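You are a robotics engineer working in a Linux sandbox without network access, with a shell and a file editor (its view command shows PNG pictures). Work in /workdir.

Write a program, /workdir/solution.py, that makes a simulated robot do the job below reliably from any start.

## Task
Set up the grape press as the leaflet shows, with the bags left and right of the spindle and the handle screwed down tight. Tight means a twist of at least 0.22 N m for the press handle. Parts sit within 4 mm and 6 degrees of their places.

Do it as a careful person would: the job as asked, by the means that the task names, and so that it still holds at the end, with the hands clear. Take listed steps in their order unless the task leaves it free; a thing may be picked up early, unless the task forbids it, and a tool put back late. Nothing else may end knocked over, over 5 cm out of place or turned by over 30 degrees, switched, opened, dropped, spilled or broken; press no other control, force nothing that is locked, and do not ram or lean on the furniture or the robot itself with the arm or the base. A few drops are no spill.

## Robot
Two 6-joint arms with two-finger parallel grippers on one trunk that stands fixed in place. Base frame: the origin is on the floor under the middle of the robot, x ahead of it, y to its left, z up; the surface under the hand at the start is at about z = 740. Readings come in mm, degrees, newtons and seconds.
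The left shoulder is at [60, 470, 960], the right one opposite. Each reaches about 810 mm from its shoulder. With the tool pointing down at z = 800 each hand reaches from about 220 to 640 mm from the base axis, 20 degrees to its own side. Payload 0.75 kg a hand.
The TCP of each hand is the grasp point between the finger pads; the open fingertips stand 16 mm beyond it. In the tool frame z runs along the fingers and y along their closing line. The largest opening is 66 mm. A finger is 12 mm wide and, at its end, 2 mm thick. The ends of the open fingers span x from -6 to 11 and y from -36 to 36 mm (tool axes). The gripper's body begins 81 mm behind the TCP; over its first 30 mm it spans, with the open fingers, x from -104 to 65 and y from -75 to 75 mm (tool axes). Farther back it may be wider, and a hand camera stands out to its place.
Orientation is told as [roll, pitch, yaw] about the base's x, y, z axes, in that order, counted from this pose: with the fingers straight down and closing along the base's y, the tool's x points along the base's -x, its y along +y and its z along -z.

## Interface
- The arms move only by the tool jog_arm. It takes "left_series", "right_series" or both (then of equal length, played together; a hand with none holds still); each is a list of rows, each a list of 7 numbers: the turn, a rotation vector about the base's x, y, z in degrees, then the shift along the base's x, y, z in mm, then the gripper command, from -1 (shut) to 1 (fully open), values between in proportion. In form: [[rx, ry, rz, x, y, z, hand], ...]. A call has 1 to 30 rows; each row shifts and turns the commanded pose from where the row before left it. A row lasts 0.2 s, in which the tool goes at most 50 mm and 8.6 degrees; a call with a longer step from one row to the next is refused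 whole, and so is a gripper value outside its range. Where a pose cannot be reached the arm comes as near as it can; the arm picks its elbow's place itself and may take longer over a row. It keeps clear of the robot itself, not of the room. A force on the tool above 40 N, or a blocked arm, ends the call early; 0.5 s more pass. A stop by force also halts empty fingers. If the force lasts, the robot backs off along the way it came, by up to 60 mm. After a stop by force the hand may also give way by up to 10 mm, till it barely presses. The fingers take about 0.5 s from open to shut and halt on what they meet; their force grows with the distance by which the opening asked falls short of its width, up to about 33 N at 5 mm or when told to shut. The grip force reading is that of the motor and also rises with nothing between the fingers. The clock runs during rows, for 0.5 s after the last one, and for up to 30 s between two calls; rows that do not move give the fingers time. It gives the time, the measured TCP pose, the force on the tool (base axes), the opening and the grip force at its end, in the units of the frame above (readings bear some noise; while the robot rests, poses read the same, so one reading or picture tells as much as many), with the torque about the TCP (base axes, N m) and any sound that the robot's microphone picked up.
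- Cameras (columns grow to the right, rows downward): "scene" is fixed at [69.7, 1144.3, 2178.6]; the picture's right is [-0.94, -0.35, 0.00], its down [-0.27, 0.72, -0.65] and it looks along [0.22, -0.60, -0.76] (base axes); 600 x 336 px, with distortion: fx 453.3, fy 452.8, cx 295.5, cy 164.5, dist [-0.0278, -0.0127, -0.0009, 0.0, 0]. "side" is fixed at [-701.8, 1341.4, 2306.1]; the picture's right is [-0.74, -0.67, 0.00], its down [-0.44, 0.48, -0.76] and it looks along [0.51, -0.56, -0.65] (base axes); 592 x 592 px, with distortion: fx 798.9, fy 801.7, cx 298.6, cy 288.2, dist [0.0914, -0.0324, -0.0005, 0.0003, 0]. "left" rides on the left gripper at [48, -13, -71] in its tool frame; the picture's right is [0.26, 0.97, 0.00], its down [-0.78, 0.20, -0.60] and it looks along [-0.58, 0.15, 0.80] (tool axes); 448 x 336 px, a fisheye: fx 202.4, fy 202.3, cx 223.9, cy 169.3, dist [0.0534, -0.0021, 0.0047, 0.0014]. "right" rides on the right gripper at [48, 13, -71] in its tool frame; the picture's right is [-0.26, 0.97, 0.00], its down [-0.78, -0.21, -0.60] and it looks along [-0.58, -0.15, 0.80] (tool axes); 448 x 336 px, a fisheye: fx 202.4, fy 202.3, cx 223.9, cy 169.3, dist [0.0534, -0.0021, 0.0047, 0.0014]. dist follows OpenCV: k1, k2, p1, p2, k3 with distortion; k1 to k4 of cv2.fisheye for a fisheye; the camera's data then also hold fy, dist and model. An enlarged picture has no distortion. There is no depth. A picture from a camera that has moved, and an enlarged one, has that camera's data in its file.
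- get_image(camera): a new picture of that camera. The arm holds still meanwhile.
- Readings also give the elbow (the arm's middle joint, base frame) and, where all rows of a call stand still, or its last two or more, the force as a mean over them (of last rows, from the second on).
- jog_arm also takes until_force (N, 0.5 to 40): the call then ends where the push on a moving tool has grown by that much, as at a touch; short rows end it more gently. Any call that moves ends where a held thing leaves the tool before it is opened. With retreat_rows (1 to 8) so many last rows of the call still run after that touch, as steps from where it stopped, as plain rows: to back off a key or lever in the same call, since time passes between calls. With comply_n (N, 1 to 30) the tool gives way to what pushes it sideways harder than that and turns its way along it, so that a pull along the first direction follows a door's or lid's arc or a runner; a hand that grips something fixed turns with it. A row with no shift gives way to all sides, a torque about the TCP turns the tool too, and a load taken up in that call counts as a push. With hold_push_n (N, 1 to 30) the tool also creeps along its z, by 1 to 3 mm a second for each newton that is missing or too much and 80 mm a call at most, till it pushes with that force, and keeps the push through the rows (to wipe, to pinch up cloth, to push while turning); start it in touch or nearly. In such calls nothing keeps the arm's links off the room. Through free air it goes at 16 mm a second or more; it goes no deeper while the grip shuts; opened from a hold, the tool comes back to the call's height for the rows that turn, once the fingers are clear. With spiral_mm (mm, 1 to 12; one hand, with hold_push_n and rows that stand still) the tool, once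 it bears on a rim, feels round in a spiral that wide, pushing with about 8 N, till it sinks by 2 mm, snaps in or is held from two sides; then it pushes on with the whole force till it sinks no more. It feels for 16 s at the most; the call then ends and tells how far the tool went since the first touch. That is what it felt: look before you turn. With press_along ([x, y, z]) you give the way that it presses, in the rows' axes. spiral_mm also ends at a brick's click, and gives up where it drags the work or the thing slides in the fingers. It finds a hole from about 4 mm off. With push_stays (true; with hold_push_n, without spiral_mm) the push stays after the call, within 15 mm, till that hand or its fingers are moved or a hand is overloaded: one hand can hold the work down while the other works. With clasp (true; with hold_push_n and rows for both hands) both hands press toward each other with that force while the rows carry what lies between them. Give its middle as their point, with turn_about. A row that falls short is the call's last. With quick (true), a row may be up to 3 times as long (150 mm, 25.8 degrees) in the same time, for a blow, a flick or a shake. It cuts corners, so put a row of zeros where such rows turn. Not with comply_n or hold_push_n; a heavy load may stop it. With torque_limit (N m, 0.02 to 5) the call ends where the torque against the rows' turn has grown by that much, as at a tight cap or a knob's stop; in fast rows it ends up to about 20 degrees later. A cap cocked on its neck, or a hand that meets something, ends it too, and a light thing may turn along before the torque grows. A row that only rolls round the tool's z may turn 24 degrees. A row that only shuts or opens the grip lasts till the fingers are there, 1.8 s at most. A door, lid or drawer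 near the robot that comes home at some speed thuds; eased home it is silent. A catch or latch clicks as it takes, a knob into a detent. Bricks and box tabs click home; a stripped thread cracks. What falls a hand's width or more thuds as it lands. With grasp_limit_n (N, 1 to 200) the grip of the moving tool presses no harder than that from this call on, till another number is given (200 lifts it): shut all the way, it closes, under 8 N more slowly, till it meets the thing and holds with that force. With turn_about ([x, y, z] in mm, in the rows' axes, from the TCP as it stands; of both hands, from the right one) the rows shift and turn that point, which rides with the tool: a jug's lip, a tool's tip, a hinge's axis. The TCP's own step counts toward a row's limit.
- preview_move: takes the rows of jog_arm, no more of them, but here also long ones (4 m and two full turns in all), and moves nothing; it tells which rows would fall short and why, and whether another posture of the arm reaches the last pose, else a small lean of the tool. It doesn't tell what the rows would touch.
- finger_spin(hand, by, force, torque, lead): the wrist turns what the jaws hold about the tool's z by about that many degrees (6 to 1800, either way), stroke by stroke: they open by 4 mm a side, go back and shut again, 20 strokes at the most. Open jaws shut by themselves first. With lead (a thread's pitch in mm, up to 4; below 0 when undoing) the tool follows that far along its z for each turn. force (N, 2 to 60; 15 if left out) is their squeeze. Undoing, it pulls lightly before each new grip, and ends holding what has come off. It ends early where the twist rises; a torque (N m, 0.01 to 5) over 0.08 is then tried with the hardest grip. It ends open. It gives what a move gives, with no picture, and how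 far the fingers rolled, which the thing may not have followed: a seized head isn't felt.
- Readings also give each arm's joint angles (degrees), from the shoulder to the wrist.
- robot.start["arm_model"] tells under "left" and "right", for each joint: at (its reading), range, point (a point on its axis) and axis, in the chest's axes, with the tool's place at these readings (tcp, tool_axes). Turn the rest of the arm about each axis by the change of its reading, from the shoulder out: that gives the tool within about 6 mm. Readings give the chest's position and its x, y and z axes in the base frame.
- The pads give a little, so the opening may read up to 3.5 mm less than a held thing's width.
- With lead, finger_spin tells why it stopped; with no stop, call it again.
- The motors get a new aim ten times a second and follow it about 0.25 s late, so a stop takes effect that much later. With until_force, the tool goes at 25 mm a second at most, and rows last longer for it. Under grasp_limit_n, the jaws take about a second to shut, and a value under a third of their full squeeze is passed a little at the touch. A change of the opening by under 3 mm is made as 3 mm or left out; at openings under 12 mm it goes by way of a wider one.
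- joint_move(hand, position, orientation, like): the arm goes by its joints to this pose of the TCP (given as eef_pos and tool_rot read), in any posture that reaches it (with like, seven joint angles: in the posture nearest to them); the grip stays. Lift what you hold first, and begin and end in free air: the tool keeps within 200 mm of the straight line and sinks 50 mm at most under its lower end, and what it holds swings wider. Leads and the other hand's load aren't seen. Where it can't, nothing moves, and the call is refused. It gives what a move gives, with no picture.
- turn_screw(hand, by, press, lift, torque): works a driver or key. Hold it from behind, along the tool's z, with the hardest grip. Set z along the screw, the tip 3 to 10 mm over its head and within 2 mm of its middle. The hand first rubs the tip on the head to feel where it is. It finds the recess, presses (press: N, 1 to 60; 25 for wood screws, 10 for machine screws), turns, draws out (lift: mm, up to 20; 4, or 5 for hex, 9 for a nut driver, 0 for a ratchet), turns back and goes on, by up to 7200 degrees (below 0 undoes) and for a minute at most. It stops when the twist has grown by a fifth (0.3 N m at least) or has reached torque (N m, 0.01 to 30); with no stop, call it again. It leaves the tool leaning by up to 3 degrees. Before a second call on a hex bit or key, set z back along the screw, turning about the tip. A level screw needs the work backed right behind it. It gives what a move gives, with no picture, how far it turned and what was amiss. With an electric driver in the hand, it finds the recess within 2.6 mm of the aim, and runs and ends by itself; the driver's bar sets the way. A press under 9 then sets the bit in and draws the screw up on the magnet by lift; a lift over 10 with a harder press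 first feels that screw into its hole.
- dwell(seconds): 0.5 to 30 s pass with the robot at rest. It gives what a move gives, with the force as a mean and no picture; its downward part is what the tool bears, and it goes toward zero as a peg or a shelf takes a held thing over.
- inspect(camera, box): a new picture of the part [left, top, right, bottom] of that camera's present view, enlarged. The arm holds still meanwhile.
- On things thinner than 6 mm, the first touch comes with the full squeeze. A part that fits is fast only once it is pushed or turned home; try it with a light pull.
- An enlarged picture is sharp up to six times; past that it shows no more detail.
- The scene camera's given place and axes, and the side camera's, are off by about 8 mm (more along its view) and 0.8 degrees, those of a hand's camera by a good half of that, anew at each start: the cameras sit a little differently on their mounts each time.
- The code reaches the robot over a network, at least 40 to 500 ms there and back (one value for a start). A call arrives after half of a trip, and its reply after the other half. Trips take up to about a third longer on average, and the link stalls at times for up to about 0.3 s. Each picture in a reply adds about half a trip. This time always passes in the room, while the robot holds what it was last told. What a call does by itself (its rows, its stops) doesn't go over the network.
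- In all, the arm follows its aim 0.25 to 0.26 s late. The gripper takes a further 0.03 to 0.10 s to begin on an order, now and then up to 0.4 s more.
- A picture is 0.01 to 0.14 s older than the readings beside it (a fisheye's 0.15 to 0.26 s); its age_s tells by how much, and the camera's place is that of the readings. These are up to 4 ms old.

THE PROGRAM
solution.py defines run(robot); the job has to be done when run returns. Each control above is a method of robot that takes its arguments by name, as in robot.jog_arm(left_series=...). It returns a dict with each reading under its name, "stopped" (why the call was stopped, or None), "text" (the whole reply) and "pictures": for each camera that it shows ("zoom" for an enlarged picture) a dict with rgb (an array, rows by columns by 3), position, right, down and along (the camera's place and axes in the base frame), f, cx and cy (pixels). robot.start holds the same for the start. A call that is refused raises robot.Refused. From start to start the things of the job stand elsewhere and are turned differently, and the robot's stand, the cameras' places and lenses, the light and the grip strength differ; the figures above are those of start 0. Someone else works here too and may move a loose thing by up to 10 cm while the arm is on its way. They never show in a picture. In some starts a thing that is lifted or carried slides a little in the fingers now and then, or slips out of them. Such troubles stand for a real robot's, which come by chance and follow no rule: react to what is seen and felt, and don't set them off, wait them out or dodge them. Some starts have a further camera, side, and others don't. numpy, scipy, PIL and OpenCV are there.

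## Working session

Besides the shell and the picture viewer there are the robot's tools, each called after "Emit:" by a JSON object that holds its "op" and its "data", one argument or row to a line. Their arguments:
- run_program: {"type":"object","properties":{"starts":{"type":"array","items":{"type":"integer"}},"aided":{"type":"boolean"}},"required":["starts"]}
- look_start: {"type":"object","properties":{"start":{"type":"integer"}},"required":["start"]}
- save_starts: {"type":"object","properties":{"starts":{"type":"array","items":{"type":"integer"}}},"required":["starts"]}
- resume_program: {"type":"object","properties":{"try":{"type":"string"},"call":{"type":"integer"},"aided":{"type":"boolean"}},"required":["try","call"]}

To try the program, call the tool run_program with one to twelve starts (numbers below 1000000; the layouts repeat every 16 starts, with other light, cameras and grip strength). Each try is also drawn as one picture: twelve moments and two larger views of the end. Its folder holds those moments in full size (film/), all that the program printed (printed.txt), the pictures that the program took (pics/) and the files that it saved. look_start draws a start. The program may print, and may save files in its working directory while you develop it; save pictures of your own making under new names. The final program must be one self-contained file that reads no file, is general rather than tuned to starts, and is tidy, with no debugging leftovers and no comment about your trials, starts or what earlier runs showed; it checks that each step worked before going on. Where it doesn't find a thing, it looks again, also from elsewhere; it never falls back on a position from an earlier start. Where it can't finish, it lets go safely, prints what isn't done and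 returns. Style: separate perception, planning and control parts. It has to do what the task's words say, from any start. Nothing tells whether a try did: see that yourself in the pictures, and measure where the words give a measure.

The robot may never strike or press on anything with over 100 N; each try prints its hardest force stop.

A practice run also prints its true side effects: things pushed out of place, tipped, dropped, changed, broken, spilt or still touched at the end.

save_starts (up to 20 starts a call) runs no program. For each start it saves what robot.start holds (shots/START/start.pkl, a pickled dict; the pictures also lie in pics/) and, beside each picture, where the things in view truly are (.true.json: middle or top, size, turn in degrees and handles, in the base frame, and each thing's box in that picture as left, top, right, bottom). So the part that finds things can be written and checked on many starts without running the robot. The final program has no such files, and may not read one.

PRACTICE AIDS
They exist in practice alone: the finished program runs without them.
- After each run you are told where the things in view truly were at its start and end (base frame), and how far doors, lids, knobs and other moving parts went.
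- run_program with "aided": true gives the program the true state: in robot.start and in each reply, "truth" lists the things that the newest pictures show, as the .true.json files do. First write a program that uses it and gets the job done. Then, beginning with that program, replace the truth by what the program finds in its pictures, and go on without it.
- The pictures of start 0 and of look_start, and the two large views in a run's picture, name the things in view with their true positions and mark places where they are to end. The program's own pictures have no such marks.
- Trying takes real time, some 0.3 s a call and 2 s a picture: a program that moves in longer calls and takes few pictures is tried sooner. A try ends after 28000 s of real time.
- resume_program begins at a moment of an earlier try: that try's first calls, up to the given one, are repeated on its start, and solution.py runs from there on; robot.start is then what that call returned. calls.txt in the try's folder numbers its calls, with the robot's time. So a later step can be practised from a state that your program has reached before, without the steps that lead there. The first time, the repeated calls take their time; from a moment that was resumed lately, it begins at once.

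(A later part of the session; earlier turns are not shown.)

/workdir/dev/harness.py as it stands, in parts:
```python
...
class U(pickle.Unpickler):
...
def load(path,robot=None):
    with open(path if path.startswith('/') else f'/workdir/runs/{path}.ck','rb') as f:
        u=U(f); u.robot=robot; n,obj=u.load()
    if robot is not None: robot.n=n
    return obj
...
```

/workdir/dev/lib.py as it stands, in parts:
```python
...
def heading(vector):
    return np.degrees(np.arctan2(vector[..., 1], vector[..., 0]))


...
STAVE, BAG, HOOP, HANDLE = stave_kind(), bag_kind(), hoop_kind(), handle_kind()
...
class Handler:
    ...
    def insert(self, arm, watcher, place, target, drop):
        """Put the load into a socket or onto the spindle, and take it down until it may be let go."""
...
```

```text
truly, at the start (base frame, mm): oak stave middle [421.0, 269.0, 803.0], turned -88.0 degrees; oak stave middle [423.0, 225.0, 803.0], turned -88.0 degrees; oak stave middle [424.0, 181.0, 803.0], turned -88.0 degrees; oak stave middle [425.0, 137.0, 803.0], turned -88.0 degrees; oak stave middle [501.0, 272.0, 803.0], turned -88.0 degrees; oak stave middle [503.0, 228.0, 803.0], turned -88.0 degrees; oak stave middle [504.0, 184.0, 803.0], turned -88.0 degrees; oak stave middle [505.0, 140.0, 803.0], turned -88.0 degrees; iron hoop middle [682.0, -533.0, 751.0], turned 8.0 degrees; grape bag middle [494.0, -293.0, 775.0], turned -168.0 degrees; grape bag middle [654.0, -280.0, 775.0], turned -63.0 degrees; pressing board middle [464.0, -514.0, 755.0], turned -111.0 degrees; spacer block middle [599.0, 67.0, 752.0], turned 81.0 degrees; spacer block middle [625.0, 176.0, 752.0], turned 4.0 degrees; thrust washer middle [371.0, 65.0, 744.0], turned 22.0 degrees; press handle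 middle [384.0, -218.0, 753.0], turned -79.0 degrees
truly, at the end (base frame, mm): oak stave middle [493.0, -100.0, 837.0], turned 0.0 degrees; oak stave middle [561.0, -33.0, 837.0], turned -90.0 degrees; oak stave middle [608.0, -52.0, 837.0], turned -135.0 degrees; oak stave middle [627.0, -100.0, 837.0], turned 180.0 degrees; oak stave middle [514.0, -52.0, 837.0], turned -45.0 degrees; oak stave middle [608.0, -147.0, 837.0], turned -45.0 degrees; oak stave middle [513.0, -147.0, 837.0], turned -135.0 degrees; oak stave middle [561.0, -165.0, 838.0], turned -90.0 degrees; iron hoop middle [560.0, -99.0, 886.0], turned 45.0 degrees; grape bag middle [562.0, -70.0, 815.0], turned 89.0 degrees; grape bag middle [562.0, -129.0, 815.0], turned -91.0 degrees; pressing board middle [561.0, -100.0, 865.0], turned -142.0 degrees; spacer block middle [560.0, -100.0, 916.0], turned 31.0 degrees; spacer block middle [560.0, -100.0, 892.0], turned 50.0 degrees; thrust washer middle [561.0, -100.0, 932.0], turned 21.0 degrees; press handle middle [561.0, -100.0, 950.0], turned -173.0 degrees
The bag sits 0.9 mm and 0.3 degrees from its place.
The bag sits 2.1 mm and 0.8 degrees from its place.
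Trouble: the right hand is held up by something.
The stave sits 0.3 mm and 0.3 degrees from its place.
The stave sits 0.5 mm and 0.1 degrees from its place.
The stave sits 0.8 mm and 0.2 degrees from its place.
The stave sits 0.6 mm and 0.1 degrees from its place.
The stave sits 0.3 mm and 0.3 degrees from its place.
The stave sits 0.5 mm and 0.1 degrees from its place.
The stave sits 1.0 mm and 0.2 degrees from its place.
The stave sits 0.7 mm and 0.1 degrees from its place.
The hoop sits 1.5 mm and 0.4 degrees from its place.
The board sits 1.0 mm and 0.1 degrees from its place.
The spacer sits 0.9 mm and 0.2 degrees from its place.
The spacer sits 0.9 mm and 0.1 degrees from its place.
The washer sits 0.3 mm and 0.1 degrees from its place.
The handle sits 0.7 mm and 0.3 degrees from its place.
The handle is tight: it took a twist of 0.43 N m.
The press is set up.

start 184: the program ran to its end; ended at 2299 s after 1372 calls; force stops 1, the hardest at 40 N; side effects: none; picture: runs/058_start184/film.png
truly, at the start (base frame, mm): oak stave middle [477.0, 205.0, 803.0], turned -91.0 degrees; oak stave middle [476.0, 161.0, 803.0], turned -91.0 degrees; oak stave middle [476.0, 117.0, 803.0], turned -91.0 degrees; oak stave middle [475.0, 73.0, 803.0], turned -91.0 degrees; oak stave middle [557.0, 204.0, 803.0], turned -91.0 degrees; oak stave middle [556.0, 160.0, 803.0], turned -91.0 degrees; oak stave middle [556.0, 116.0, 803.0], turned -91.0 degrees; oak stave middle [555.0, 72.0, 803.0], turned -91.0 degrees; iron hoop middle [630.0, -452.0, 751.0], turned -138.0 degrees; grape bag middle [349.0, -374.0, 775.0], turned 174.0 degrees; grape bag middle [508.0, -252.0, 775.0], turned -86.0 degrees; pressing board middle [398.0, -540.0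, 755.0], turned -15.0 degrees; spacer block middle [690.0, 223.0, 752.0], turned -59.0 degrees; spacer block middle [592.0, 390.0, 752.0], turned -40.0 degrees; thrust washer middle [543.0, 310.0, 744.0], turned -38.0 degrees; press handle middle [320.0, -57.0, 753.0], turned -79.0 degrees
truly, at the end (base frame, mm): oak stave middle [510.0, -33.0, 837.0], turned -90.0 degrees; oak stave middle [509.0, -167.0, 838.0], turned 90.0 degrees; oak stave middle [557.0, -147.0, 837.0], turned 135.0 degrees; oak stave middle [577.0, -101.0, 837.0], turned 0.0 degrees; oak stave middle [443.0, -100.0, 837.0], turned -180.0 degrees; oak stave middle [462.0, -53.0, 837.0], turned 135.0 degrees; oak stave middle [463.0, -146.0, 838.0], turned -135.0 degrees; oak stave middle [557.0, -52.0, 837.0], turned -135.0 degrees; iron hoop middle [511.0, -99.0, 886.0], turned -90.0 degrees; grape bag middle [510.0, -68.0, 815.0], turned 90.0 degrees; grape bag middle [510.0, -132.0, 815.0], turned -91.0 degrees; pressing board middle [509.0, -100.0, 865.0], turned -62.0 degrees; spacer block middle [509.0, -99.0, 916.0], turned -77.0 degrees; spacer block middle [510.0, -99.0, 892.0], turned -132.0 degrees; thrust washer middle [509.0, -100.0, 932.0], turned -27.0 degrees; press handle middle [510.0, -100.0, 950.0], turned -161.0 degrees
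Trouble: the bag is not where it was.
The bag sits 0.0 mm and 0.4 degrees from its place.
The bag sits 2.0 mm and 0.6 degrees from its place.
The stave sits 0.6 mm and 0.2 degrees from its place.
The stave sits 0.7 mm and 0.1 degrees from its place.
The stave sits 1.1 mm and 0.3 degrees from its place.
The stave sits 0.7 mm and 0.1 degrees from its place.
The stave sits 0.3 mm and 0.3 degrees from its place.
The stave sits 0.6 mm and 0.2 degrees from its place.
The stave sits 0.4 mm and 0.1 degrees from its place.
The stave sits 0.6 mm and 0.3 degrees from its place.
The hoop sits 2.2 mm and 0.3 degrees from its place.
The board sits 0.7 mm and 0.0 degrees from its place.
The spacer sits 0.7 mm and 0.3 degrees from its place.
The spacer sits 0.9 mm and 0.2 degrees from its place.
Trouble: the left arm stopped in row 1 (left hand): the force on the tool passed its limit at 40 N (the readings are from after the stop); the commanded pose is now the measured one.
The washer sits 0.5 mm and 0.2 degrees from its place.
The handle sits 0.5 mm and 0.4 degrees from its place.
The handle is tight: it took a twist of 0.53 N m.
The press is set up.

start 185: the program ran to its end; ended at 2521 s after 1500 calls; force stops 0; side effects: none; picture: runs/058_start185/film.png
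truly, at the start (base frame, mm): oak stave middle [338.0, 201.0, 803.0], turned -91.0 degrees; oak stave middle [337.0, 157.0, 803.0], turned -91.0 degrees; oak stave middle [335.0, 113.0, 803.0], turned -91.0 degrees; oak stave middle [334.0, 69.0, 803.0], turned -91.0 degrees; oak stave middle [418.0, 199.0, 803.0], turned -91.0 degrees; oak stave middle [417.0, 155.0, 803.0], turned -91.0 degrees; oak stave middle [415.0, 111.0, 803.0], turned -91.0 degrees; oak stave middle [414.0, 67.0, 803.0], turned -91.0 degrees; iron hoop middle [612.0, -571.0, 751.0], turned -156.0 degrees; grape bag middle [433.0, -377.0, 775.0], turned 127.0 degrees; grape bag middle [545.0, -377.0, 775.0], turned -16.0 degrees; pressing board middle [406.0, -519.0, 755.0], turned -78.0 degrees; spacer block middle [625.0, 249.0, 752.0], turned 61.0 degrees; spacer block middle [400.0, 281.0, 752.0], turned -90.0 degrees; thrust washer middle [559.0, 107.0, 744.0], turned -54.0 degrees; press handle middle [311.0, -102.0, 753.0], turned 99.0 degrees
truly, at the end (base frame, mm): oak stave middle [443.0, -150.0, 837.0], turned 0.0 degrees; oak stave middle [510.0, -217.0, 837.0], turned -90.0 degrees; oak stave middle [556.0, -104.0, 838.0], turned -135.0 degrees; oak stave middle [577.0, -150.0, 837.0], turned 0.0 degrees; oak stave middle [463.0, -102.0, 837.0], turned -45.0 degrees; oak stave middle [462.0, -197.0, 837.0], turned -135.0 degrees; oak stave middle [510.0, -84.0, 838.0], turned -90.0 degrees; oak stave middle [558.0, -197.0, 837.0], turned -45.0 degrees; iron hoop middle [509.0, -150.0, 886.0], turned -90.0 degrees; grape bag middle [512.0, -179.0, 815.0], turned -90.0 degrees; grape bag middle [511.0, -120.0, 815.0], turned 90.0 degrees; pressing board middle [509.0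, -150.0, 865.0], turned 178.0 degrees; spacer block middle [509.0, -149.0, 916.0], turned 26.0 degrees; spacer block middle [509.0, -150.0, 892.0], turned -166.0 degrees; thrust washer middle [509.0, -149.0, 932.0], turned -167.0 degrees; press handle middle [510.0, -150.0, 950.0], turned 5.0 degrees
The bag sits 1.8 mm and 0.1 degrees from its place.
Trouble: the bag is not where it was.
The bag sits 2.5 mm and 0.3 degrees from its place.
The stave sits 0.6 mm and 0.1 degrees from its place.
The stave sits 0.5 mm and 0.2 degrees from its place.
The stave sits 0.5 mm and 0.3 degrees from its place.
The stave sits 0.3 mm and 0.2 degrees from its place.
The stave sits 0.3 mm and 0.3 degrees from its place.
The stave sits 0.8 mm and 0.3 degrees from its place.
The stave sits 0.5 mm and 0.3 degrees from its place.
The stave sits 0.5 mm and 0.4 degrees from its place.
Trouble: the hoop is not seen in the hand.
Trouble: the hoop has slid in the fingers.
The hoop sits 1.3 mm and 0.5 degrees from its place.
The board sits 0.8 mm and 0.2 degrees from its place.
The spacer sits 0.8 mm and 0.0 degrees from its place.
The spacer sits 1.0 mm and 0.3 degrees from its place.
The washer sits 0.6 mm and 0.3 degrees from its place.
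The handle sits 1.0 mm and 0.6 degrees from its place.
The handle is tight: it took a twist of 0.57 N m.
The press is set up.

start 186: the program ran to its end; ended at 1883 s after 1326 calls; force stops 0; side effects: none; picture: runs/058_start186/film.png
truly, at the start (base frame, mm): oak stave middle [337.0, 287.0, 803.0], turned -62.0 degrees; oak stave middle [358.0, 248.0, 803.0], turned -62.0 degrees; oak stave middle [379.0, 210.0, 803.0], turned -62.0 degrees; oak stave middle [400.0, 171.0, 803.0], turned -62.0 degrees; oak stave middle [408.0, 325.0, 803.0], turned -62.0 degrees; oak stave middle [428.0, 286.0, 803.0], turned -62.0 degrees; oak stave middle [449.0, 248.0, 803.0], turned -62.0 degrees; oak stave middle [470.0, 209.0, 803.0], turned -62.0 degrees; iron hoop middle [494.0, -509.0, 751.0], turned -179.0 degrees; grape bag middle [456.0, -218.0, 775.0], turned 72.0 degrees; grape bag middle [667.0, -276.0, 775.0], turned 126.0 degrees; pressing board middle [378.0, -346.0, 755.0], turned -75.0 degrees; spacer block middle [587.0, 283.0, 752.0], turned -136.0 degrees; spacer block middle [520.0, 419.0, 752.0], turned 175.0 degrees; thrust washer middle [564.0, 196.0, 744.0], turned 168.0 degrees; press handle middle [316.0, -40.0, 753.0], turned 57.0 degrees
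truly, at the end (base frame, mm): oak stave middle [445.0, -49.0, 838.0], turned 0.0 degrees; oak stave middle [463.0, -97.0, 838.0], turned 45.0 degrees; oak stave middle [557.0, -2.0, 837.0], turned -135.0 degrees; oak stave middle [577.0, -51.0, 837.0], turned 0.0 degrees; oak stave middle [463.0, -3.0, 837.0], turned 135.0 degrees; oak stave middle [510.0, 17.0, 837.0], turned 90.0 degrees; oak stave middle [510.0, -117.0, 837.0], turned -90.0 degrees; oak stave middle [557.0, -97.0, 837.0], turned 135.0 degrees; iron hoop middle [512.0, -50.0, 886.0], turned 0.0 degrees; grape bag middle [509.0, -18.0, 815.0], turned 91.0 degrees; grape bag middle [510.0, -79.0, 815.0], turned -89.0 degrees; pressing board middle [509.0, -50.0, 865.0], turned -150.0 degrees; spacer block middle [510.0, -49.0, 892.0], turned -134.0 degrees; spacer block middle [510.0, -49.0, 916.0], turned 68.0 degrees; thrust washer middle [510.0, -49.0, 932.0], turned -155.0 degrees; press handle middle [510.0, -50.0, 950.0], turned 95.0 degrees
The bag sits 1.4 mm and 1.8 degrees from its place.
The bag sits 1.7 mm and 0.8 degrees from its place.
The stave sits 0.5 mm and 0.1 degrees from its place.
The stave sits 0.6 mm and 0.0 degrees from its place.
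The stave sits 0.8 mm and 0.2 degrees from its place.
The stave sits 0.7 mm and 0.2 degrees from its place.
The stave sits 0.6 mm and 0.2 degrees from its place.
The stave sits 0.2 mm and 0.1 degrees from its place.
The stave sits 0.5 mm and 0.2 degrees from its place.
The stave sits 0.7 mm and 0.2 degrees from its place.
The hoop sits 1.6 mm and 0.4 degrees from its place.
The board sits 1.0 mm and 0.1 degrees from its place.
The spacer sits 1.4 mm and 0.1 degrees from its place.
The spacer sits 0.7 mm and 0.2 degrees from its place.
The washer sits 1.0 mm and 0.2 degrees from its place.
The handle sits 0.3 mm and 0.5 degrees from its place.
The handle is tight: it took a twist of 0.54 N m.
The press is set up.

start 187: the program ran to its end; ended at 2028 s after 1430 calls; force stops 0; side effects: none; picture: runs/058_start187/film.png
truly, at the start (base frame, mm): oak stave middle [458.0, 336.0, 803.0], turned -103.0 degrees; oak stave middle [448.0, 293.0, 803.0], turned -103.0 degrees; oak stave middle [439.0, 250.0, 803.0], turned -103.0 degrees; oak stave middle [429.0, 207.0, 803.0], turned -103.0 degrees; oak stave middle [536.0, 318.0, 803.0], turned -103.0 degrees; oak stave middle [526.0, 275.0, 803.0], turned -103.0 degrees; oak stave middle [517.0, 232.0, 803.0], turned -103.0 degrees; oak stave middle [507.0, 190.0, 803.0], turned -103.0 degrees; iron hoop middle [732.0, -394.0, 751.0], turned -68.0 degrees; grape bag middle [421.0, -222.0, 775.0], turned 90.0 degrees; grape bag middle [595.0, -192.0, 775.0], turned -117.0 degrees; pressing board middle [528.0, -367.0, 755.0], turned -76.0 degrees; spacer block middle [760.0, 366.0, 752.0], turned 76.0 degrees; spacer block middle [701.0, 229.0, 752.0], turned 100.0 degrees; thrust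 washer middle [627.0, 241.0, 744.0], turned -61.0 degrees; press handle middle [352.0, 26.0, 753.0], turned -83.0 degrees
truly, at the end (base frame, mm): oak stave middle [624.0, -4.0, 837.0], turned -2.0 degrees; oak stave middle [560.0, 65.0, 837.0], turned 88.0 degrees; oak stave middle [603.0, -51.0, 837.0], turned -47.0 degrees; oak stave middle [556.0, -68.0, 837.0], turned -92.0 degrees; oak stave middle [491.0, 1.0, 837.0], turned -2.0 degrees; oak stave middle [513.0, 47.0, 838.0], turned 133.0 degrees; oak stave middle [508.0, -47.0, 837.0], turned -137.0 degrees; oak stave middle [607.0, 44.0, 837.0], turned -137.0 degrees; iron hoop middle [557.0, -1.0, 886.0], turned -47.0 degrees; grape bag middle [559.0, 27.0, 815.0], turned 88.0 degrees; grape bag middle [557.0, -32.0, 815.0], turned -93.0 degrees; pressing board middle [557.0, -1.0, 865.0], turned -115.0 degrees; spacer block middle [558.0, 0.0, 916.0], turned 86.0 degrees; spacer block middle [558.0, -1.0, 892.0], turned 111.0 degrees; thrust washer middle [557.0, -1.0, 932.0], turned -124.0 degrees; press handle middle [558.0, -2.0, 950.0], turned -165.0 degrees
The bag sits 2.4 mm and 0.4 degrees from its place.
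The bag sits 1.9 mm and 0.5 degrees from its place.
Trouble: the stave is not where it was.
The stave sits 0.5 mm and 0.4 degrees from its place.
The stave sits 0.6 mm and 0.1 degrees from its place.
The stave sits 0.2 mm and 0.1 degrees from its place.
The stave sits 0.6 mm and 0.2 degrees from its place.
The stave sits 0.4 mm and 0.3 degrees from its place.
The stave sits 0.4 mm and 0.1 degrees from its place.
The stave sits 0.3 mm and 0.1 degrees from its place.
The stave sits 0.4 mm and 0.2 degrees from its place.
The hoop sits 1.3 mm and 0.3 degrees from its place.
The board sits 1.1 mm and 0.1 degrees from its place.
The spacer sits 0.8 mm and 0.1 degrees from its place.
The spacer sits 1.0 mm and 0.2 degrees from its place.
The washer sits 0.4 mm and 0.1 degrees from its place.
The handle sits 0.6 mm and 0.6 degrees from its place.
Trouble: the left arm stopped in row 2 (left hand): the held thing left the tool; the commanded pose is now the measured one.
Trouble: the left arm stopped in row 2 (left hand): the held thing left the tool; the commanded pose is now the measured one.
Trouble: the left arm stopped in row 1 (left hand): the held thing left the tool; the commanded pose is now the measured one.
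Trouble: the left arm stopped in row 2 (left hand): the held thing left the tool; the commanded pose is now the measured one.
Trouble: the left arm stopped in row 2 (left hand): the held thing left the tool; the commanded pose is now the measured one.
The handle is tight: it took a twist of 0.44 N m.
The press is set up.
```

```bash
cd /workdir; ls runs | awk -F_start '{n=$2%16; if(n==3||n==11) print}' | tr '\n' ' '; echo; ls shots | tr '\n' ' '; echo; ls runs/058_start187; cat src/77_winding.py
```

```text
011_start3 025_start19 025_start27 028_start35 028_start43 032_start51 034_start67 035_start67 036_start83 036_start91 040_start107 040_start99 041_start115 043_start131 044_start147 045_start163 058_start179 058_start187 
0 1 10 11 12 13 14 15 2 3 4 5 6 7 8 9 
calls.txt
film
film.png
pics
printed.txt
solution.py


class Winder:
    """Screws the handle down: half turns with a bar between the open fingers, then small steps with the bar pinched.

    A handle that resists pries the pinching fingers apart, which shows a twist that the noisy torque reading may not.
    """
    STRIDE, BACK = 7.0, 46.0  # degrees per row, and how far the fingers draw back between strokes
    PLAY = 12.0  # degrees by which the bar trails the open fingers
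    SHALLOW = 4.0  # how far the fingers draw back to have the bar between their pads
    PINCH_FROM = 80.0  # degrees before the seat
    PRIED, TIGHT = 1.5, 0.4  # millimetres of opening; N m as read, give or take 0.15 N m of the joints' friction

    def __init__(self, handler, handle, seat):
        self.handler, self.cell, self.handle, self.seat = handler, handler.cell, handle, seat
        self.crank = Crank(self.cell.models, self.cell.base)
        self.arm = self.cell.arms[self.crank.hand]

    def screwed(self, angle):
        """The handle's pose after so many more degrees."""
        return shift(z=-THREAD_PITCH * angle / 360) @ self.handle.pose @ turn(2, -angle)

    def angle_left(self):
        """Degrees to go until the handle meets the washer."""
        return 360 * (self.handle.pose[2, 3] - self.seat) / THREAD_PITCH

    def fork(self, sweep, back=0.0):
        return shift(z=0.25 * back) @ self.crank.tool(sweep, self.handle.pose[2, 3], 0.85 * back)

    def sweeps(self, start, end):
        return np.linspace(start, end, int(abs(end - start) / self.STRIDE) + 2)[1:]

    def look(self, doubt=8.0):
        """Measure how far the handle has turned; it stays on the spindle."""
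        self.handler.check(self.handle, [self.arm], [0.7, 0.7, doubt, 1, 1, 1.2])
        self.handle.pose = shift(*self.crank.axis[:2], self.handle.pose[2, 3]) @ turn(2, heading(self.handle.pose[:, 0]))
        print('   handle z %.1f sweep %.0f yaw %.0f' % (self.handle.pose[2, 3], self.crank.handle_sweep(self.handle.pose), heading(self.handle.pose[:, 0])), 'call', self.arm.robot.n)  # DEV

    def straddle(self, back=0.0):
        """Put the open fingers round the bar that is to be pushed next. Returns its sweep."""
        start = self.crank.handle_sweep(self.handle.pose)
        self.arm.settle(self.fork(start, 25), Crank.FORK, 2.0, tries=2)
        self.arm.settle(self.fork(start, back), Crank.FORK, 1.5, 1.5, tries=3)
        return start

    def draw_back(self, sweep):
        """Leave the bar at a sweep, go over the one that is to be pushed next and look."""
        way_back = self.sweeps(sweep, self.crank.handle_sweep(self.handle.pose))
        self.arm.trace([self.fork(sweep, back) for back in (self.SHALLOW, self.SHALLOW, 10, 22, 34, self.BACK)]
                       + [self.fork(sweep, self.BACK) for sweep in way_back])
        self.look()

    def push(self, most):
        """Up to half a turn with the open fingers."""
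        start = self.straddle()
        self.arm.trace([self.fork(sweep) for sweep in self.sweeps(start, min(Crank.LAST, start + most + self.PLAY))])
        end = self.crank.sweep(self.arm.pose()) - self.PLAY
        self.handle.pose = self.screwed(end - start)
        self.draw_back(end)

    def pinch(self):
        """Up to half a turn with the bar pinched. Returns the twist that it took, if the handle got tight."""
        arm = self.arm
        aim = reached = self.straddle(self.SHALLOW)
        arm.open_to(0)
        width, twist, tight = arm.opening, 0.0, False
        print('   pinch', width, arm.finger_force)  # DEV
        while aim < Crank.LAST and not tight:
            aim += 5 if aim - reached < 7 else 3
            arm.trace([self.fork(aim, self.SHALLOW)])
            before, reached = reached, self.crank.sweep(arm.pose())
            self.handle.pose = self.screwed(reached - before)
            print('    sweep %.0f got %.1f' % (aim, reached), 'open', arm.opening, arm.moment, arm.force, arm.miss(self.fork(aim, self.SHALLOW), Crank.FORK).round(1), PROBE(arm))  # DEV
            if not 4 < arm.opening < 17 or aim - reached > 30:
                raise Trouble("the handle does not follow the fingers")
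            width, twist = min(width, arm.opening), arm.moment[2]
            tight = arm.opening - width > self.PRIED * (1 if twist > self.TIGHT else 2)
        arm.trace([self.fork(reached, self.SHALLOW)])
        arm.open_to(Crank.OPENING)
        self.draw_back(reached)
        return twist if tight else None

    def tighten(self):
        """Returns the twist with which the handle ends."""
        arm, crank = self.arm, self.crank
        later = [raised(arm, self.fork(sweep)) for sweep in self.sweeps(crank.FIRST, crank.LAST)]
        self.cell.travel(arm, raised(arm, self.fork(crank.handle_sweep(self.handle.pose), self.BACK + 10)), later)
        arm.open_to(crank.OPENING)
        self.look(20)
        for _ in range(16):
            if self.angle_left() > self.PINCH_FROM:
                self.push(self.angle_left() - self.PINCH_FROM / 2)
            elif (twist := self.pinch()) is not None:
                return twist
        raise Trouble("the handle does not get tight")
```

```bash
cd /workdir; tail -n 175 runs/058_start187/calls.txt | awk '{printf "%s:%s:%s ", $1,$2,substr($4,1,4)} END{print ""}'; ls runs/058_start187/pics | grep png | sort -n | tail -30 | tr '\n' ' '
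```

```text
1256:1805.4:jog_ 1257:1807.5:jog_ 1258:1814.1:jog_ 1259:1817.0:jog_ 1260:1818.1:dwel 1261:1818.2:insp 1262:1818.4:insp 1263:1820.4:jog_ 1264:1822.0:jog_ 1265:1824.8:jog_ 1266:1827.5:jog_ 1267:1828.6:dwel 1268:1828.7:insp 1269:1828.8:insp 1270:1830.9:jog_ 1271:1832.5:jog_ 1272:1836.7:jog_ 1273:1839.5:jog_ 1274:1840.6:dwel 1275:1840.8:insp 1276:1840.9:insp 1277:1843.1:jog_ 1278:1844.6:jog_ 1279:1846.0:jog_ 1280:1847.0:jog_ 1281:1848.0:jog_ 1282:1849.1:jog_ 1283:1850.1:jog_ 1284:1851.1:jog_ 1285:1852.2:jog_ 1286:1853.2:jog_ 1287:1854.2:jog_ 1288:1855.2:jog_ 1289:1856.3:jog_ 1290:1857.3:jog_ 1291:1858.3:jog_ 1292:1859.3:jog_ 1293:1860.4:jog_ 1294:1861.4:jog_ 1295:1862.4:jog_ 1296:1863.5:jog_ 1297:1864.6:jog_ 1298:1865.6:jog_ 1299:1866.6:jog_ 1300:1867.6:jog_ 1301:1868.7:jog_ 1302:1869.7:jog_ 1303:1870.7:jog_ 1304:1871.7:jog_ 1305:1872.8:jog_ 1306:1873.8:jog_ 1307:1874.8:jog_ 1308:1875.8:jog_ 1309:1877.3:jog_ 1310:1883.9:jog_ 1311:1886.3:jog_ 1312:1887.5:dwel 1313:1887.6:insp 1314:1887.7:insp 1315:1889.7:jog_ 1316:1891.2:jog_ 1317:1892.6:jog_ 1318:1893.6:jog_ 1319:1894.6:jog_ 1320:1895.7:jog_ 1321:1896.7:jog_ 1322:1897.7:jog_ 1323:1898.8:jog_ 1324:1899.8:jog_ 1325:1901.5:jog_ 1326:1903.1:dwel 1327:1905.0:jog_ 1328:1906.8:jog_ 1329:1908.4:dwel 1330:1909.3:jog_ 1331:1910.3:jog_ 1332:1911.2:join 1333:1911.3:prev 1334:1912.8:jog_ 1335:1914.2:jog_ 1336:1915.3:dwel 1337:1915.4:insp 1338:1915.6:insp 1339:1918.0:jog_ 1340:1919.4:jog_ 1341:1920.8:jog_ 1342:1921.8:jog_ 1343:1922.9:jog_ 1344:1924.5:jog_ 1345:1926.1:dwel 1346:1927.6:jog_ 1347:1929.4:jog_ 1348:1931.0:dwel 1349:1931.9:jog_ 1350:1933.0:jog_ 1351:1933.8:join 1352:1934.2:prev 1353:1935.6:jog_ 1354:1937.2:jog_ 1355:1938.3:dwel 1356:1938.4:insp 1357:1938.6:insp 1358:1941.0:jog_ 1359:1942.5:jog_ 1360:1943.9:jog_ 1361:1944.9:jog_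 1362:1946.0:jog_ 1363:1947.0:jog_ 1364:1948.3:jog_ 1365:1950.0:dwel 1366:1951.4:jog_ 1367:1953.2:jog_ 1368:1954.9:dwel 1369:1955.7:jog_ 1370:1956.8:jog_ 1371:1957.7:join 1372:1957.8:prev 1373:1959.3:jog_ 1374:1960.5:jog_ 1375:1961.6:dwel 1376:1961.7:insp 1377:1961.9:insp 1378:1964.4:jog_ 1379:1965.8:jog_ 1380:1967.2:jog_ 1381:1968.5:jog_ 1382:1969.5:jog_ 1383:1971.3:jog_ 1384:1972.9:dwel 1385:1974.7:jog_ 1386:1976.6:jog_ 1387:1978.2:dwel 1388:1979.1:jog_ 1389:1980.2:jog_ 1390:1981.0:join 1391:1981.2:prev 1392:1982.6:jog_ 1393:1983.8:jog_ 1394:1984.9:dwel 1395:1985.0:insp 1396:1985.2:insp 1397:1987.6:jog_ 1398:1989.0:jog_ 1399:1990.5:jog_ 1400:1991.5:jog_ 1401:1992.5:jog_ 1402:1994.1:jog_ 1403:1995.7:dwel 1404:1997.5:jog_ 1405:1999.4:jog_ 1406:2001.0:dwel 1407:2001.9:jog_ 1408:2003.0:jog_ 1409:2003.8:join 1410:2004.0:prev 1411:2005.4:jog_ 1412:2006.6:jog_ 1413:2007.7:dwel 1414:2007.8:insp 1415:2008.0:insp 1416:2010.4:jog_ 1417:2011.4:jog_ 1418:2012.9:jog_ 1419:2014.3:jog_ 1420:2015.3:jog_ 1421:2016.3:jog_ 1422:2017.3:jog_ 1423:2018.4:jog_ 1424:2019.9:jog_ 1425:2022.1:jog_ 1426:2023.2:dwel 1427:2023.3:insp 1428:2023.5:insp 1429:2024.2:prev 1430:2028.2:jog_ 
1280_zoom.png 1281_zoom.png 1289_zoom.png 1290_zoom.png 1298_zoom.png 1299_zoom.png 1307_zoom.png 1308_zoom.png 1317_zoom.png 1318_zoom.png 1326_zoom.png 1327_zoom.png 1333_zoom.png 1334_zoom.png 1340_zoom.png 1341_zoom.png 1379_zoom.png 1380_zoom.png 1403_zoom.png 1404_zoom.png 1422_zoom.png 1423_zoom.png 1442_zoom.png 1443_zoom.png 1461_zoom.png 1462_zoom.png 1481_zoom.png 1482_zoom.png 1494_zoom.png 1495_zoom.png 
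```

```bash
cd /workdir; ls shots/3 shots/3/pics; python3 - <<'E'
import json,glob
for n in (3,11,6):
    f=sorted(glob.glob(f'/workdir/shots/{n}/**/*scene*.true.json',recursive=True))[0]
    d=json.load(open(f)); d=d if isinstance(d,list) else d.get('things',d)
    print(n,[ (t.get('name')) for t in d][:30]); print(json.dumps(d[-1])[:500])
E
for r in 044_start147 040_start107 040_start99 043_start131 041_start115 045_start163; do echo $r; grep -h "^base\|base check\|TRUTH" runs/$r/log.txt | cut -c1-200| head -3; grep -h "placed" runs/$r/log.txt | cut -c1-140 | head -4;  done; ls runs/058_start179/film
```

```text
shots/3:
pics
start.pkl

shots/3/pics:
000_left.json
000_left.png
000_left.true.json
000_right.json
000_right.png
000_right.true.json
000_scene.json
000_scene.png
000_scene.true.json
000_side.json
000_side.png
000_side.true.json
3 ['oak stave', 'oak stave', 'oak stave', 'oak stave', 'oak stave', 'oak stave', 'oak stave', 'oak stave', 'iron hoop', 'grape bag', 'grape bag', 'pressing board', 'spacer block', 'spacer block', 'thrust washer', 'press handle']
{"name": "press handle", "centre": [375.0, -54.0, 753.0], "size": [146.0, 32.0, 27.0], "yaw": 84.0, "tilt": 0, "foot_top_z": [740.0, 767.0], "box": [258, 162, 294, 190]}
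11 ['oak stave', 'oak stave', 'oak stave', 'oak stave', 'oak stave', 'oak stave', 'oak stave', 'oak stave', 'iron hoop', 'grape bag', 'grape bag', 'pressing board', 'spacer block', 'spacer block', 'thrust washer', 'press handle']
{"name": "press handle", "centre": [352.0, 26.0, 753.0], "size": [146.0, 32.0, 27.0], "yaw": -83.0, "tilt": 0, "foot_top_z": [740.0, 767.0], "box": [388, 197, 413, 243]}
6 ['oak stave', 'oak stave', 'oak stave', 'oak stave', 'oak stave', 'oak stave', 'oak stave', 'oak stave', 'iron hoop', 'grape bag', 'grape bag', 'pressing board', 'spacer block', 'spacer block', 'thrust washer', 'press handle']
{"name": "press handle", "centre": [382.0, -64.0, 753.0], "size": [146.0, 32.0, 27.0], "yaw": -100.0, "tilt": 0, "foot_top_z": [740.0, 767.0], "box": [291, 178, 315, 203]}
044_start147
   placed bag share 0.87 n 201 d [-2.1  0.6 -0. ] [-0.   0.  -0.9] err [-1.1  2.6 -0.   0. ] doubt [0.  0.  0.4 0.4 0.4 0.1]
   placed bag share 0.83 n 154 d [-0.2 -0.5  0. ] [-0.   0.  -0.7] err [-2.2  3.3  0.   0. ] doubt [0.  0.  0.2 0.3 0.4 0.1]
   placed bag share 0.77 n 158 d [ 3.  -1.1 -0. ] [ 0.   0.  -0.9] err [-1.7  1.8 -0.   0. ] doubt [0.  0.  0.2 0.3 0.3 0.1]
   placed stave share 0.96 n 192 d [-0.2 -0.3 -0.5] [-0.1  0.  -0.1] err [-3.3  3.   0.   0. ] doubt [0.3 0.1 0.2 0.3 0.4 0.4]
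040_start107
   placed bag share 0.79 n 184 d [ 1.9 -0.8 -0. ] [-0.   0.   1.6] err [-1.8  2.2 -0.   0. ] doubt [0.  0.  0.3 1.1 1.1 0.1]
   placed bag share 0.82 n 153 d [ 1.4 -1.  -0. ] [-0.   0.  -1.2] err [-1.1  2.5 -0.   0. ] doubt [0.  0.  0.2 0.3 0.4 0.1]
   placed bag share 0.73 n 144 d [ 1.5 -0.6 -0. ] [-0. -0.  0.] err [-2.   0.9 -0.   0. ] doubt [0.  0.  0.2 0.3 0.3 0.1]
   placed stave share 0.97 n 217 d [-0.2  0.6 -0.3] [0.  0.1 0. ] err [-3.   2.   0.2  0. ] doubt [0.3 0.1 0.1 0.3 0.5 0.4]
040_start99
   placed bag share 0.77 n 196 d [-0.4  0.5 -0. ] [ 0.  -0.   0.6] err [-0.8  2.5 -0.   0. ] doubt [0.  0.  0.3 0.4 0.4 0.1]
   placed bag share 0.84 n 189 d [-1.  -1.4  0. ] [-0. -0. -0.] err [-3.4  2.9  0.   0. ] doubt [0.  0.  0.3 0.3 0.3 0.1]
   placed bag share 0.74 n 151 d [-1.4 -1.6 -0. ] [ 0.   0.  -0.3] err [-2.5  1.7 -0.   0. ] doubt [0.  0.  0.2 0.3 0.3 0.1]
   placed stave share 0.99 n 148 d [-0.  -0.1 -0.3] [-0.1 -0.1 -0.5] err [-3.7  2.6  0.2  0. ] doubt [0.3 0.1 0.2 0.3 0.4 1. ]
043_start131
   placed stave share 0.95 n 309 d [ 0.3  0.5 -0.5] [ 0.  -0.  -0.2] err [ -2.4   2.7   0.  180. ] doubt [0.1 0.3 0.1 0.4 0.3 0.3]
   placed stave share 0.92 n 387 d [-0.1 -0.3 -0.4] [ 0.1  0.1 -0. ] err [ -2.8   2.4   0.1 180. ] doubt [0.1 0.1 0.1 0.3 0.2 0.3]
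   placed stave share 0.97 n 284 d [-0.6  0.3 -0.2] [-0.1  0.2 -0.1] err [-3.8  2.7  0.3  0. ] doubt [0.1 0.1 0.1 0.4 0.3 0.4]
041_start115
   placed handle share 0.81 n 181 d [ 2.2  1.4 -3.2] [2.3 2.2 3.8] err [-3.5  2.4 -3.2  0. ] doubt [0.6 0.5 0.1 0.4 0.4 0.7]
045_start163
base [557.    2.1 740. ]
   placed bag share 0.85 n 200 d [-0.2 -0.4  0. ] [-0.   0.  -2.2] err [-1.3  1.6  0.   0. ] doubt [0.  0.  0.3 0.5 0.4 0.1]
   placed bag share 0.75 n 136 d [-0.8  1.1 -0. ] [-0.   0.  -0.1] err [-1.9  3.2 -0.   0. ] doubt [0.  0.  0.2 0.3 0.4 0.1]
   placed bag share 0.78 n 189 d [ 0.3 -2.2  0. ] [-0. -0. -1.] err [-2.5  1.   0.   0. ] doubt [0.  0.  0.2 0.3 0.3 0.1]
00_0s.png
01_52s.png
02_102s.png
03_166s.png
04_267s.png
05_469s.png
06_649s.png
07_847s.png
08_1047s.png
09_1290s.png
10_1585s.png
11_1954s.png
```

Emit:
{"op": "look_start", "data": {
  "start": 179
}}

```text
time_s: 0.0
left_eef_pos: [422.6, 343.3, 1051.8]
left_tool_rot: [0.4, 0.8, -0.1]
left_force: [0.5, -0.2, 0.9]
left_moment: [0.04, 0.01, -0.02]
left_grip_width: 65.9
left_finger_force: 0.0
left_joint angles: [19.3, 5.3, 0.0, 85.0, -0.1, 90.6, 19.1]
left_elbow: [142.0, 441.1, 1252.9]
right_eef_pos: [336.7, -102.3, 986.6]
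right_tool_rot: [-0.7, 0.5, 0.2]
right_force: [-0.8, 0.0, -0.5]
right_moment: [0.02, 0.01, 0.0]
right_grip_width: 65.9
right_finger_force: 0.0
right_joint angles: [53.1, 21.4, 0.0, 74.6, 0.0, 84.9, 52.8]
right_elbow: [158.9, -338.0, 1218.1]
chest position: [0.1, 0.2, 960.0]
chest axes: [[1.0, 0.0, 0.0], [0.0, 1.0, 0.0], [0.0, 0.0, 1.0]]
pictures: runs/059_start179/pics/000_scene.png, runs/059_start179/pics/000_right.png, runs/059_start179/pics/000_left.png, runs/059_start179/pics/000_side.png
```

```bash
cd /workdir; cat > /tmp/b1.py <<'E'
import sys; sys.path.insert(0,'/workdir/dev')
from exp import *
for run in ('044_start147','040_start107','040_start99'):
    try:
        c=H.load(run+'/survey'); c=getattr(c,'cell',c); print(run,'base',c.base[:3,3].round(1),round(heading(c.base[:,0]),2))
        u=H.U(open(f'/workdir/runs/{run}/fits.pk','rb')); u.robot=None; F=u.load()
        print(F[0].keys())
    except Exception as e: print(run,e)
E
python3 /tmp/b1.py; grep -n "truth" dev/harness.py | head -20; grep -h "placed handle" runs/044_start147/log.txt | cut -c1-120 | tail -4;  grep -h "placed handle" runs/040_start107/log.txt | cut -c1-120 | tail -4; grep -h "placed handle" runs/040_start99/log.txt | cut -c1-120 | tail -4
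```

```text
044_start147 base [557.1   2.8 740. ] 0.26
dict_keys(['by', 'n', 'kind', 'pose', 'spread', 'frame', 'views', 'fit', 'share', 'truth'])
040_start107 base [557.5   1.5 740. ] 0.01
dict_keys(['by', 'n', 'kind', 'pose', 'spread', 'frame', 'views', 'fit', 'share', 'truth'])
040_start99 base [556.7   2.3 740. ] 0.24
dict_keys(['by', 'n', 'kind', 'pose', 'spread', 'frame', 'views', 'fit', 'share', 'truth'])
7:    def __init__(s,robot,n=0): s._r=robot; s.n=n; s.Refused=robot.Refused; s.start=robot.start; s.truth=robot.start.get('truth'); s.time=0
13:            if r.get('truth'): s.truth=r['truth']
50:        t=min([t for t in ROBOT[0].truth or [] if word in t['name']],key=lambda t:np.linalg.norm(m-t['centre']),default=None)
51:        f.truth=t and np.r_[m-t['centre'],t['tilt']]
52:        FITS.append(dict(by=inspect.stack()[2].function,n=ROBOT[0].n,kind=kind,pose=pose,spread=spread,frame=frame,views=[getattr(v,'n',None) for v in views],fit=f.pose,share=f.share,truth=t))
   placed handle share 0.60 n 218 d [0.3 0.5 0.4] [0.1 0.1 2.5] err [-2.5  3.3 -1.3  0. ] doubt [0.3 0.2 0.1 0.6 0.5 0.6
   placed handle share 0.56 n 176 d [-0.3  0.2  0.1] [-0.8  0.2 -4.6] err [-3.2  3.3 -0.5  0. ] doubt [0.3 0.2 0.1 0.8 0
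   placed handle share 0.59 n 206 d [0.1 0.4 0.2] [ 0.4  0.3 -0.4] err [-2.7  3.2 -1.1  0. ] doubt [0.4 0.3 0.2 0.5 0.5 
   placed handle share 0.53 n 178 d [-0.2  0.6  0. ] [0.1 0.5 4.6] err [-2.9  3.4 -0.4  0. ] doubt [0.3 0.2 0.1 0.6 0.5 
   placed handle share 0.69 n 223 d [ 0.6 -0.2 -0. ] [-0.  -0.3 -3.1] err [-2.   1.3 -0.6  0. ] doubt [0.3 0.2 0.1 0.6 0
   placed handle share 0.59 n 204 d [0.1 0.2 0.4] [ 0.6  0.3 -0.3] err [-2.3  1.5 -0.2  0. ] doubt [0.4 0.3 0.2 0.5 0.5 
   placed handle share 0.58 n 204 d [ 0.2 -0.2 -0.3] [0.1 0.2 9.7] err [-1.2  2.3 -0.9  0. ] doubt [0.3 0.2 0.2 0.6 0.5 
   placed handle share 0.54 n 180 d [ 0.3 -0.1  0.1] [0.2 0.  6.2] err [-1.2  2.4 -0.8  0. ] doubt [0.4 0.2 0.1 0.6 0.5 
```

View /workdir/runs/058_start187/film.png

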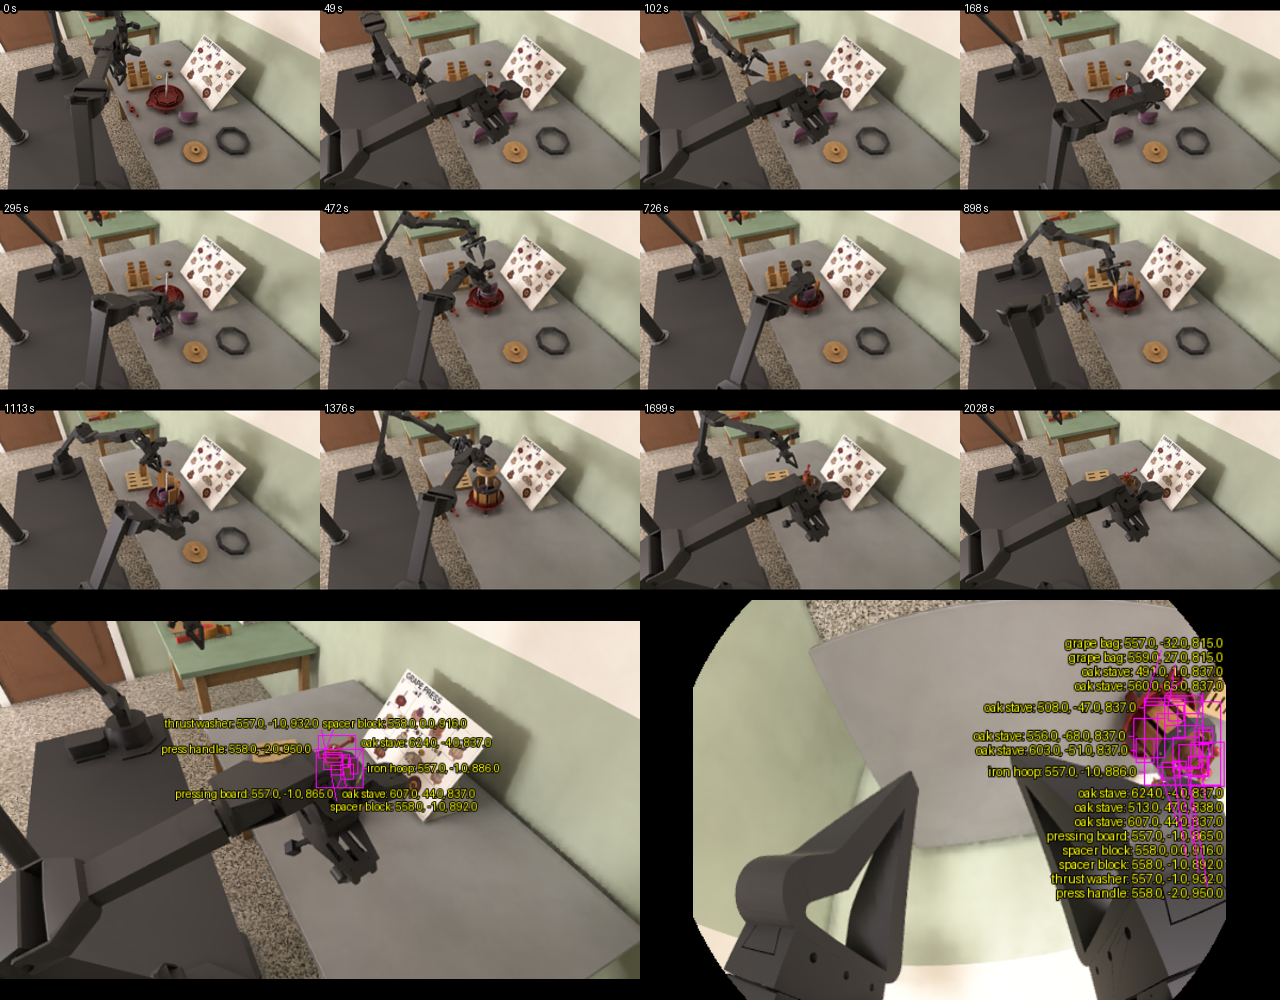

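```bash
cd /workdir; cat > /tmp/b2.py <<'E'
import sys; sys.path.insert(0,'/workdir/dev')
from exp import *
import glob, json
for run in ('044_start147','040_start107'):
    u=H.U(open(f'/workdir/runs/{run}/fits.pk','rb')); u.robot=None; F=u.load()
    print(run,[(f['truth']['centre'][:2],f['truth']['yaw']) for f in F if f['by'] in('check','best_fit') and f['kind'] is STAVE and f['truth'] and abs(f['truth']['centre'][2]-837)<2][-40::5])
    print([f['truth']['centre'] for f in F if f['kind'] is HANDLE and f['truth']][-1])
rows=[]
for run in ('058_start179','058_start187'):
    fr=[cv2.imread(f) for f in sorted(glob.glob(f'runs/{run}/film/*.png'))]; print(fr[0].shape)
    im=fr[0].astype(float); red=((im[...,2]>1.9*im[...,1])&(im[...,2]>50)).astype(np.uint8)
    n,lab,st,cen=cv2.connectedComponentsWithStats(cv2.dilate(red,np.ones((5,5),np.uint8))); k=1+st[1:,4].argmax(); x,y=cen[k].astype(int); print(x,y)
    cr=[cv2.resize(f[y-38:y+38,x-40:x+40],None,fx=3,fy=3,interpolation=cv2.INTER_CUBIC) for f in fr]
    df=[np.clip(128+3*(c.astype(int)-cr[0]),0,255).astype(np.uint8) for c in cr]
    rows+= [np.hstack(df[:6]),np.hstack(df[6:])]; rows[-2][:228,:240]=cr[0]
cv2.imwrite('/tmp/base_diff.png',np.vstack(rows))
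E
python3 /tmp/b2.py
```

```text
044_start147 [([627.0, 0.0], 0.0), ([560.0, 67.0], 89.0)]
[560.0, 0.0, 950.0]
040_start107 [([627.0, 0.0], 0.0), ([560.0, -67.0], -90.0)]
[559.0, -1.0, 950.0]
(400, 640, 3)
349 182
(400, 640, 3)
330 195
```

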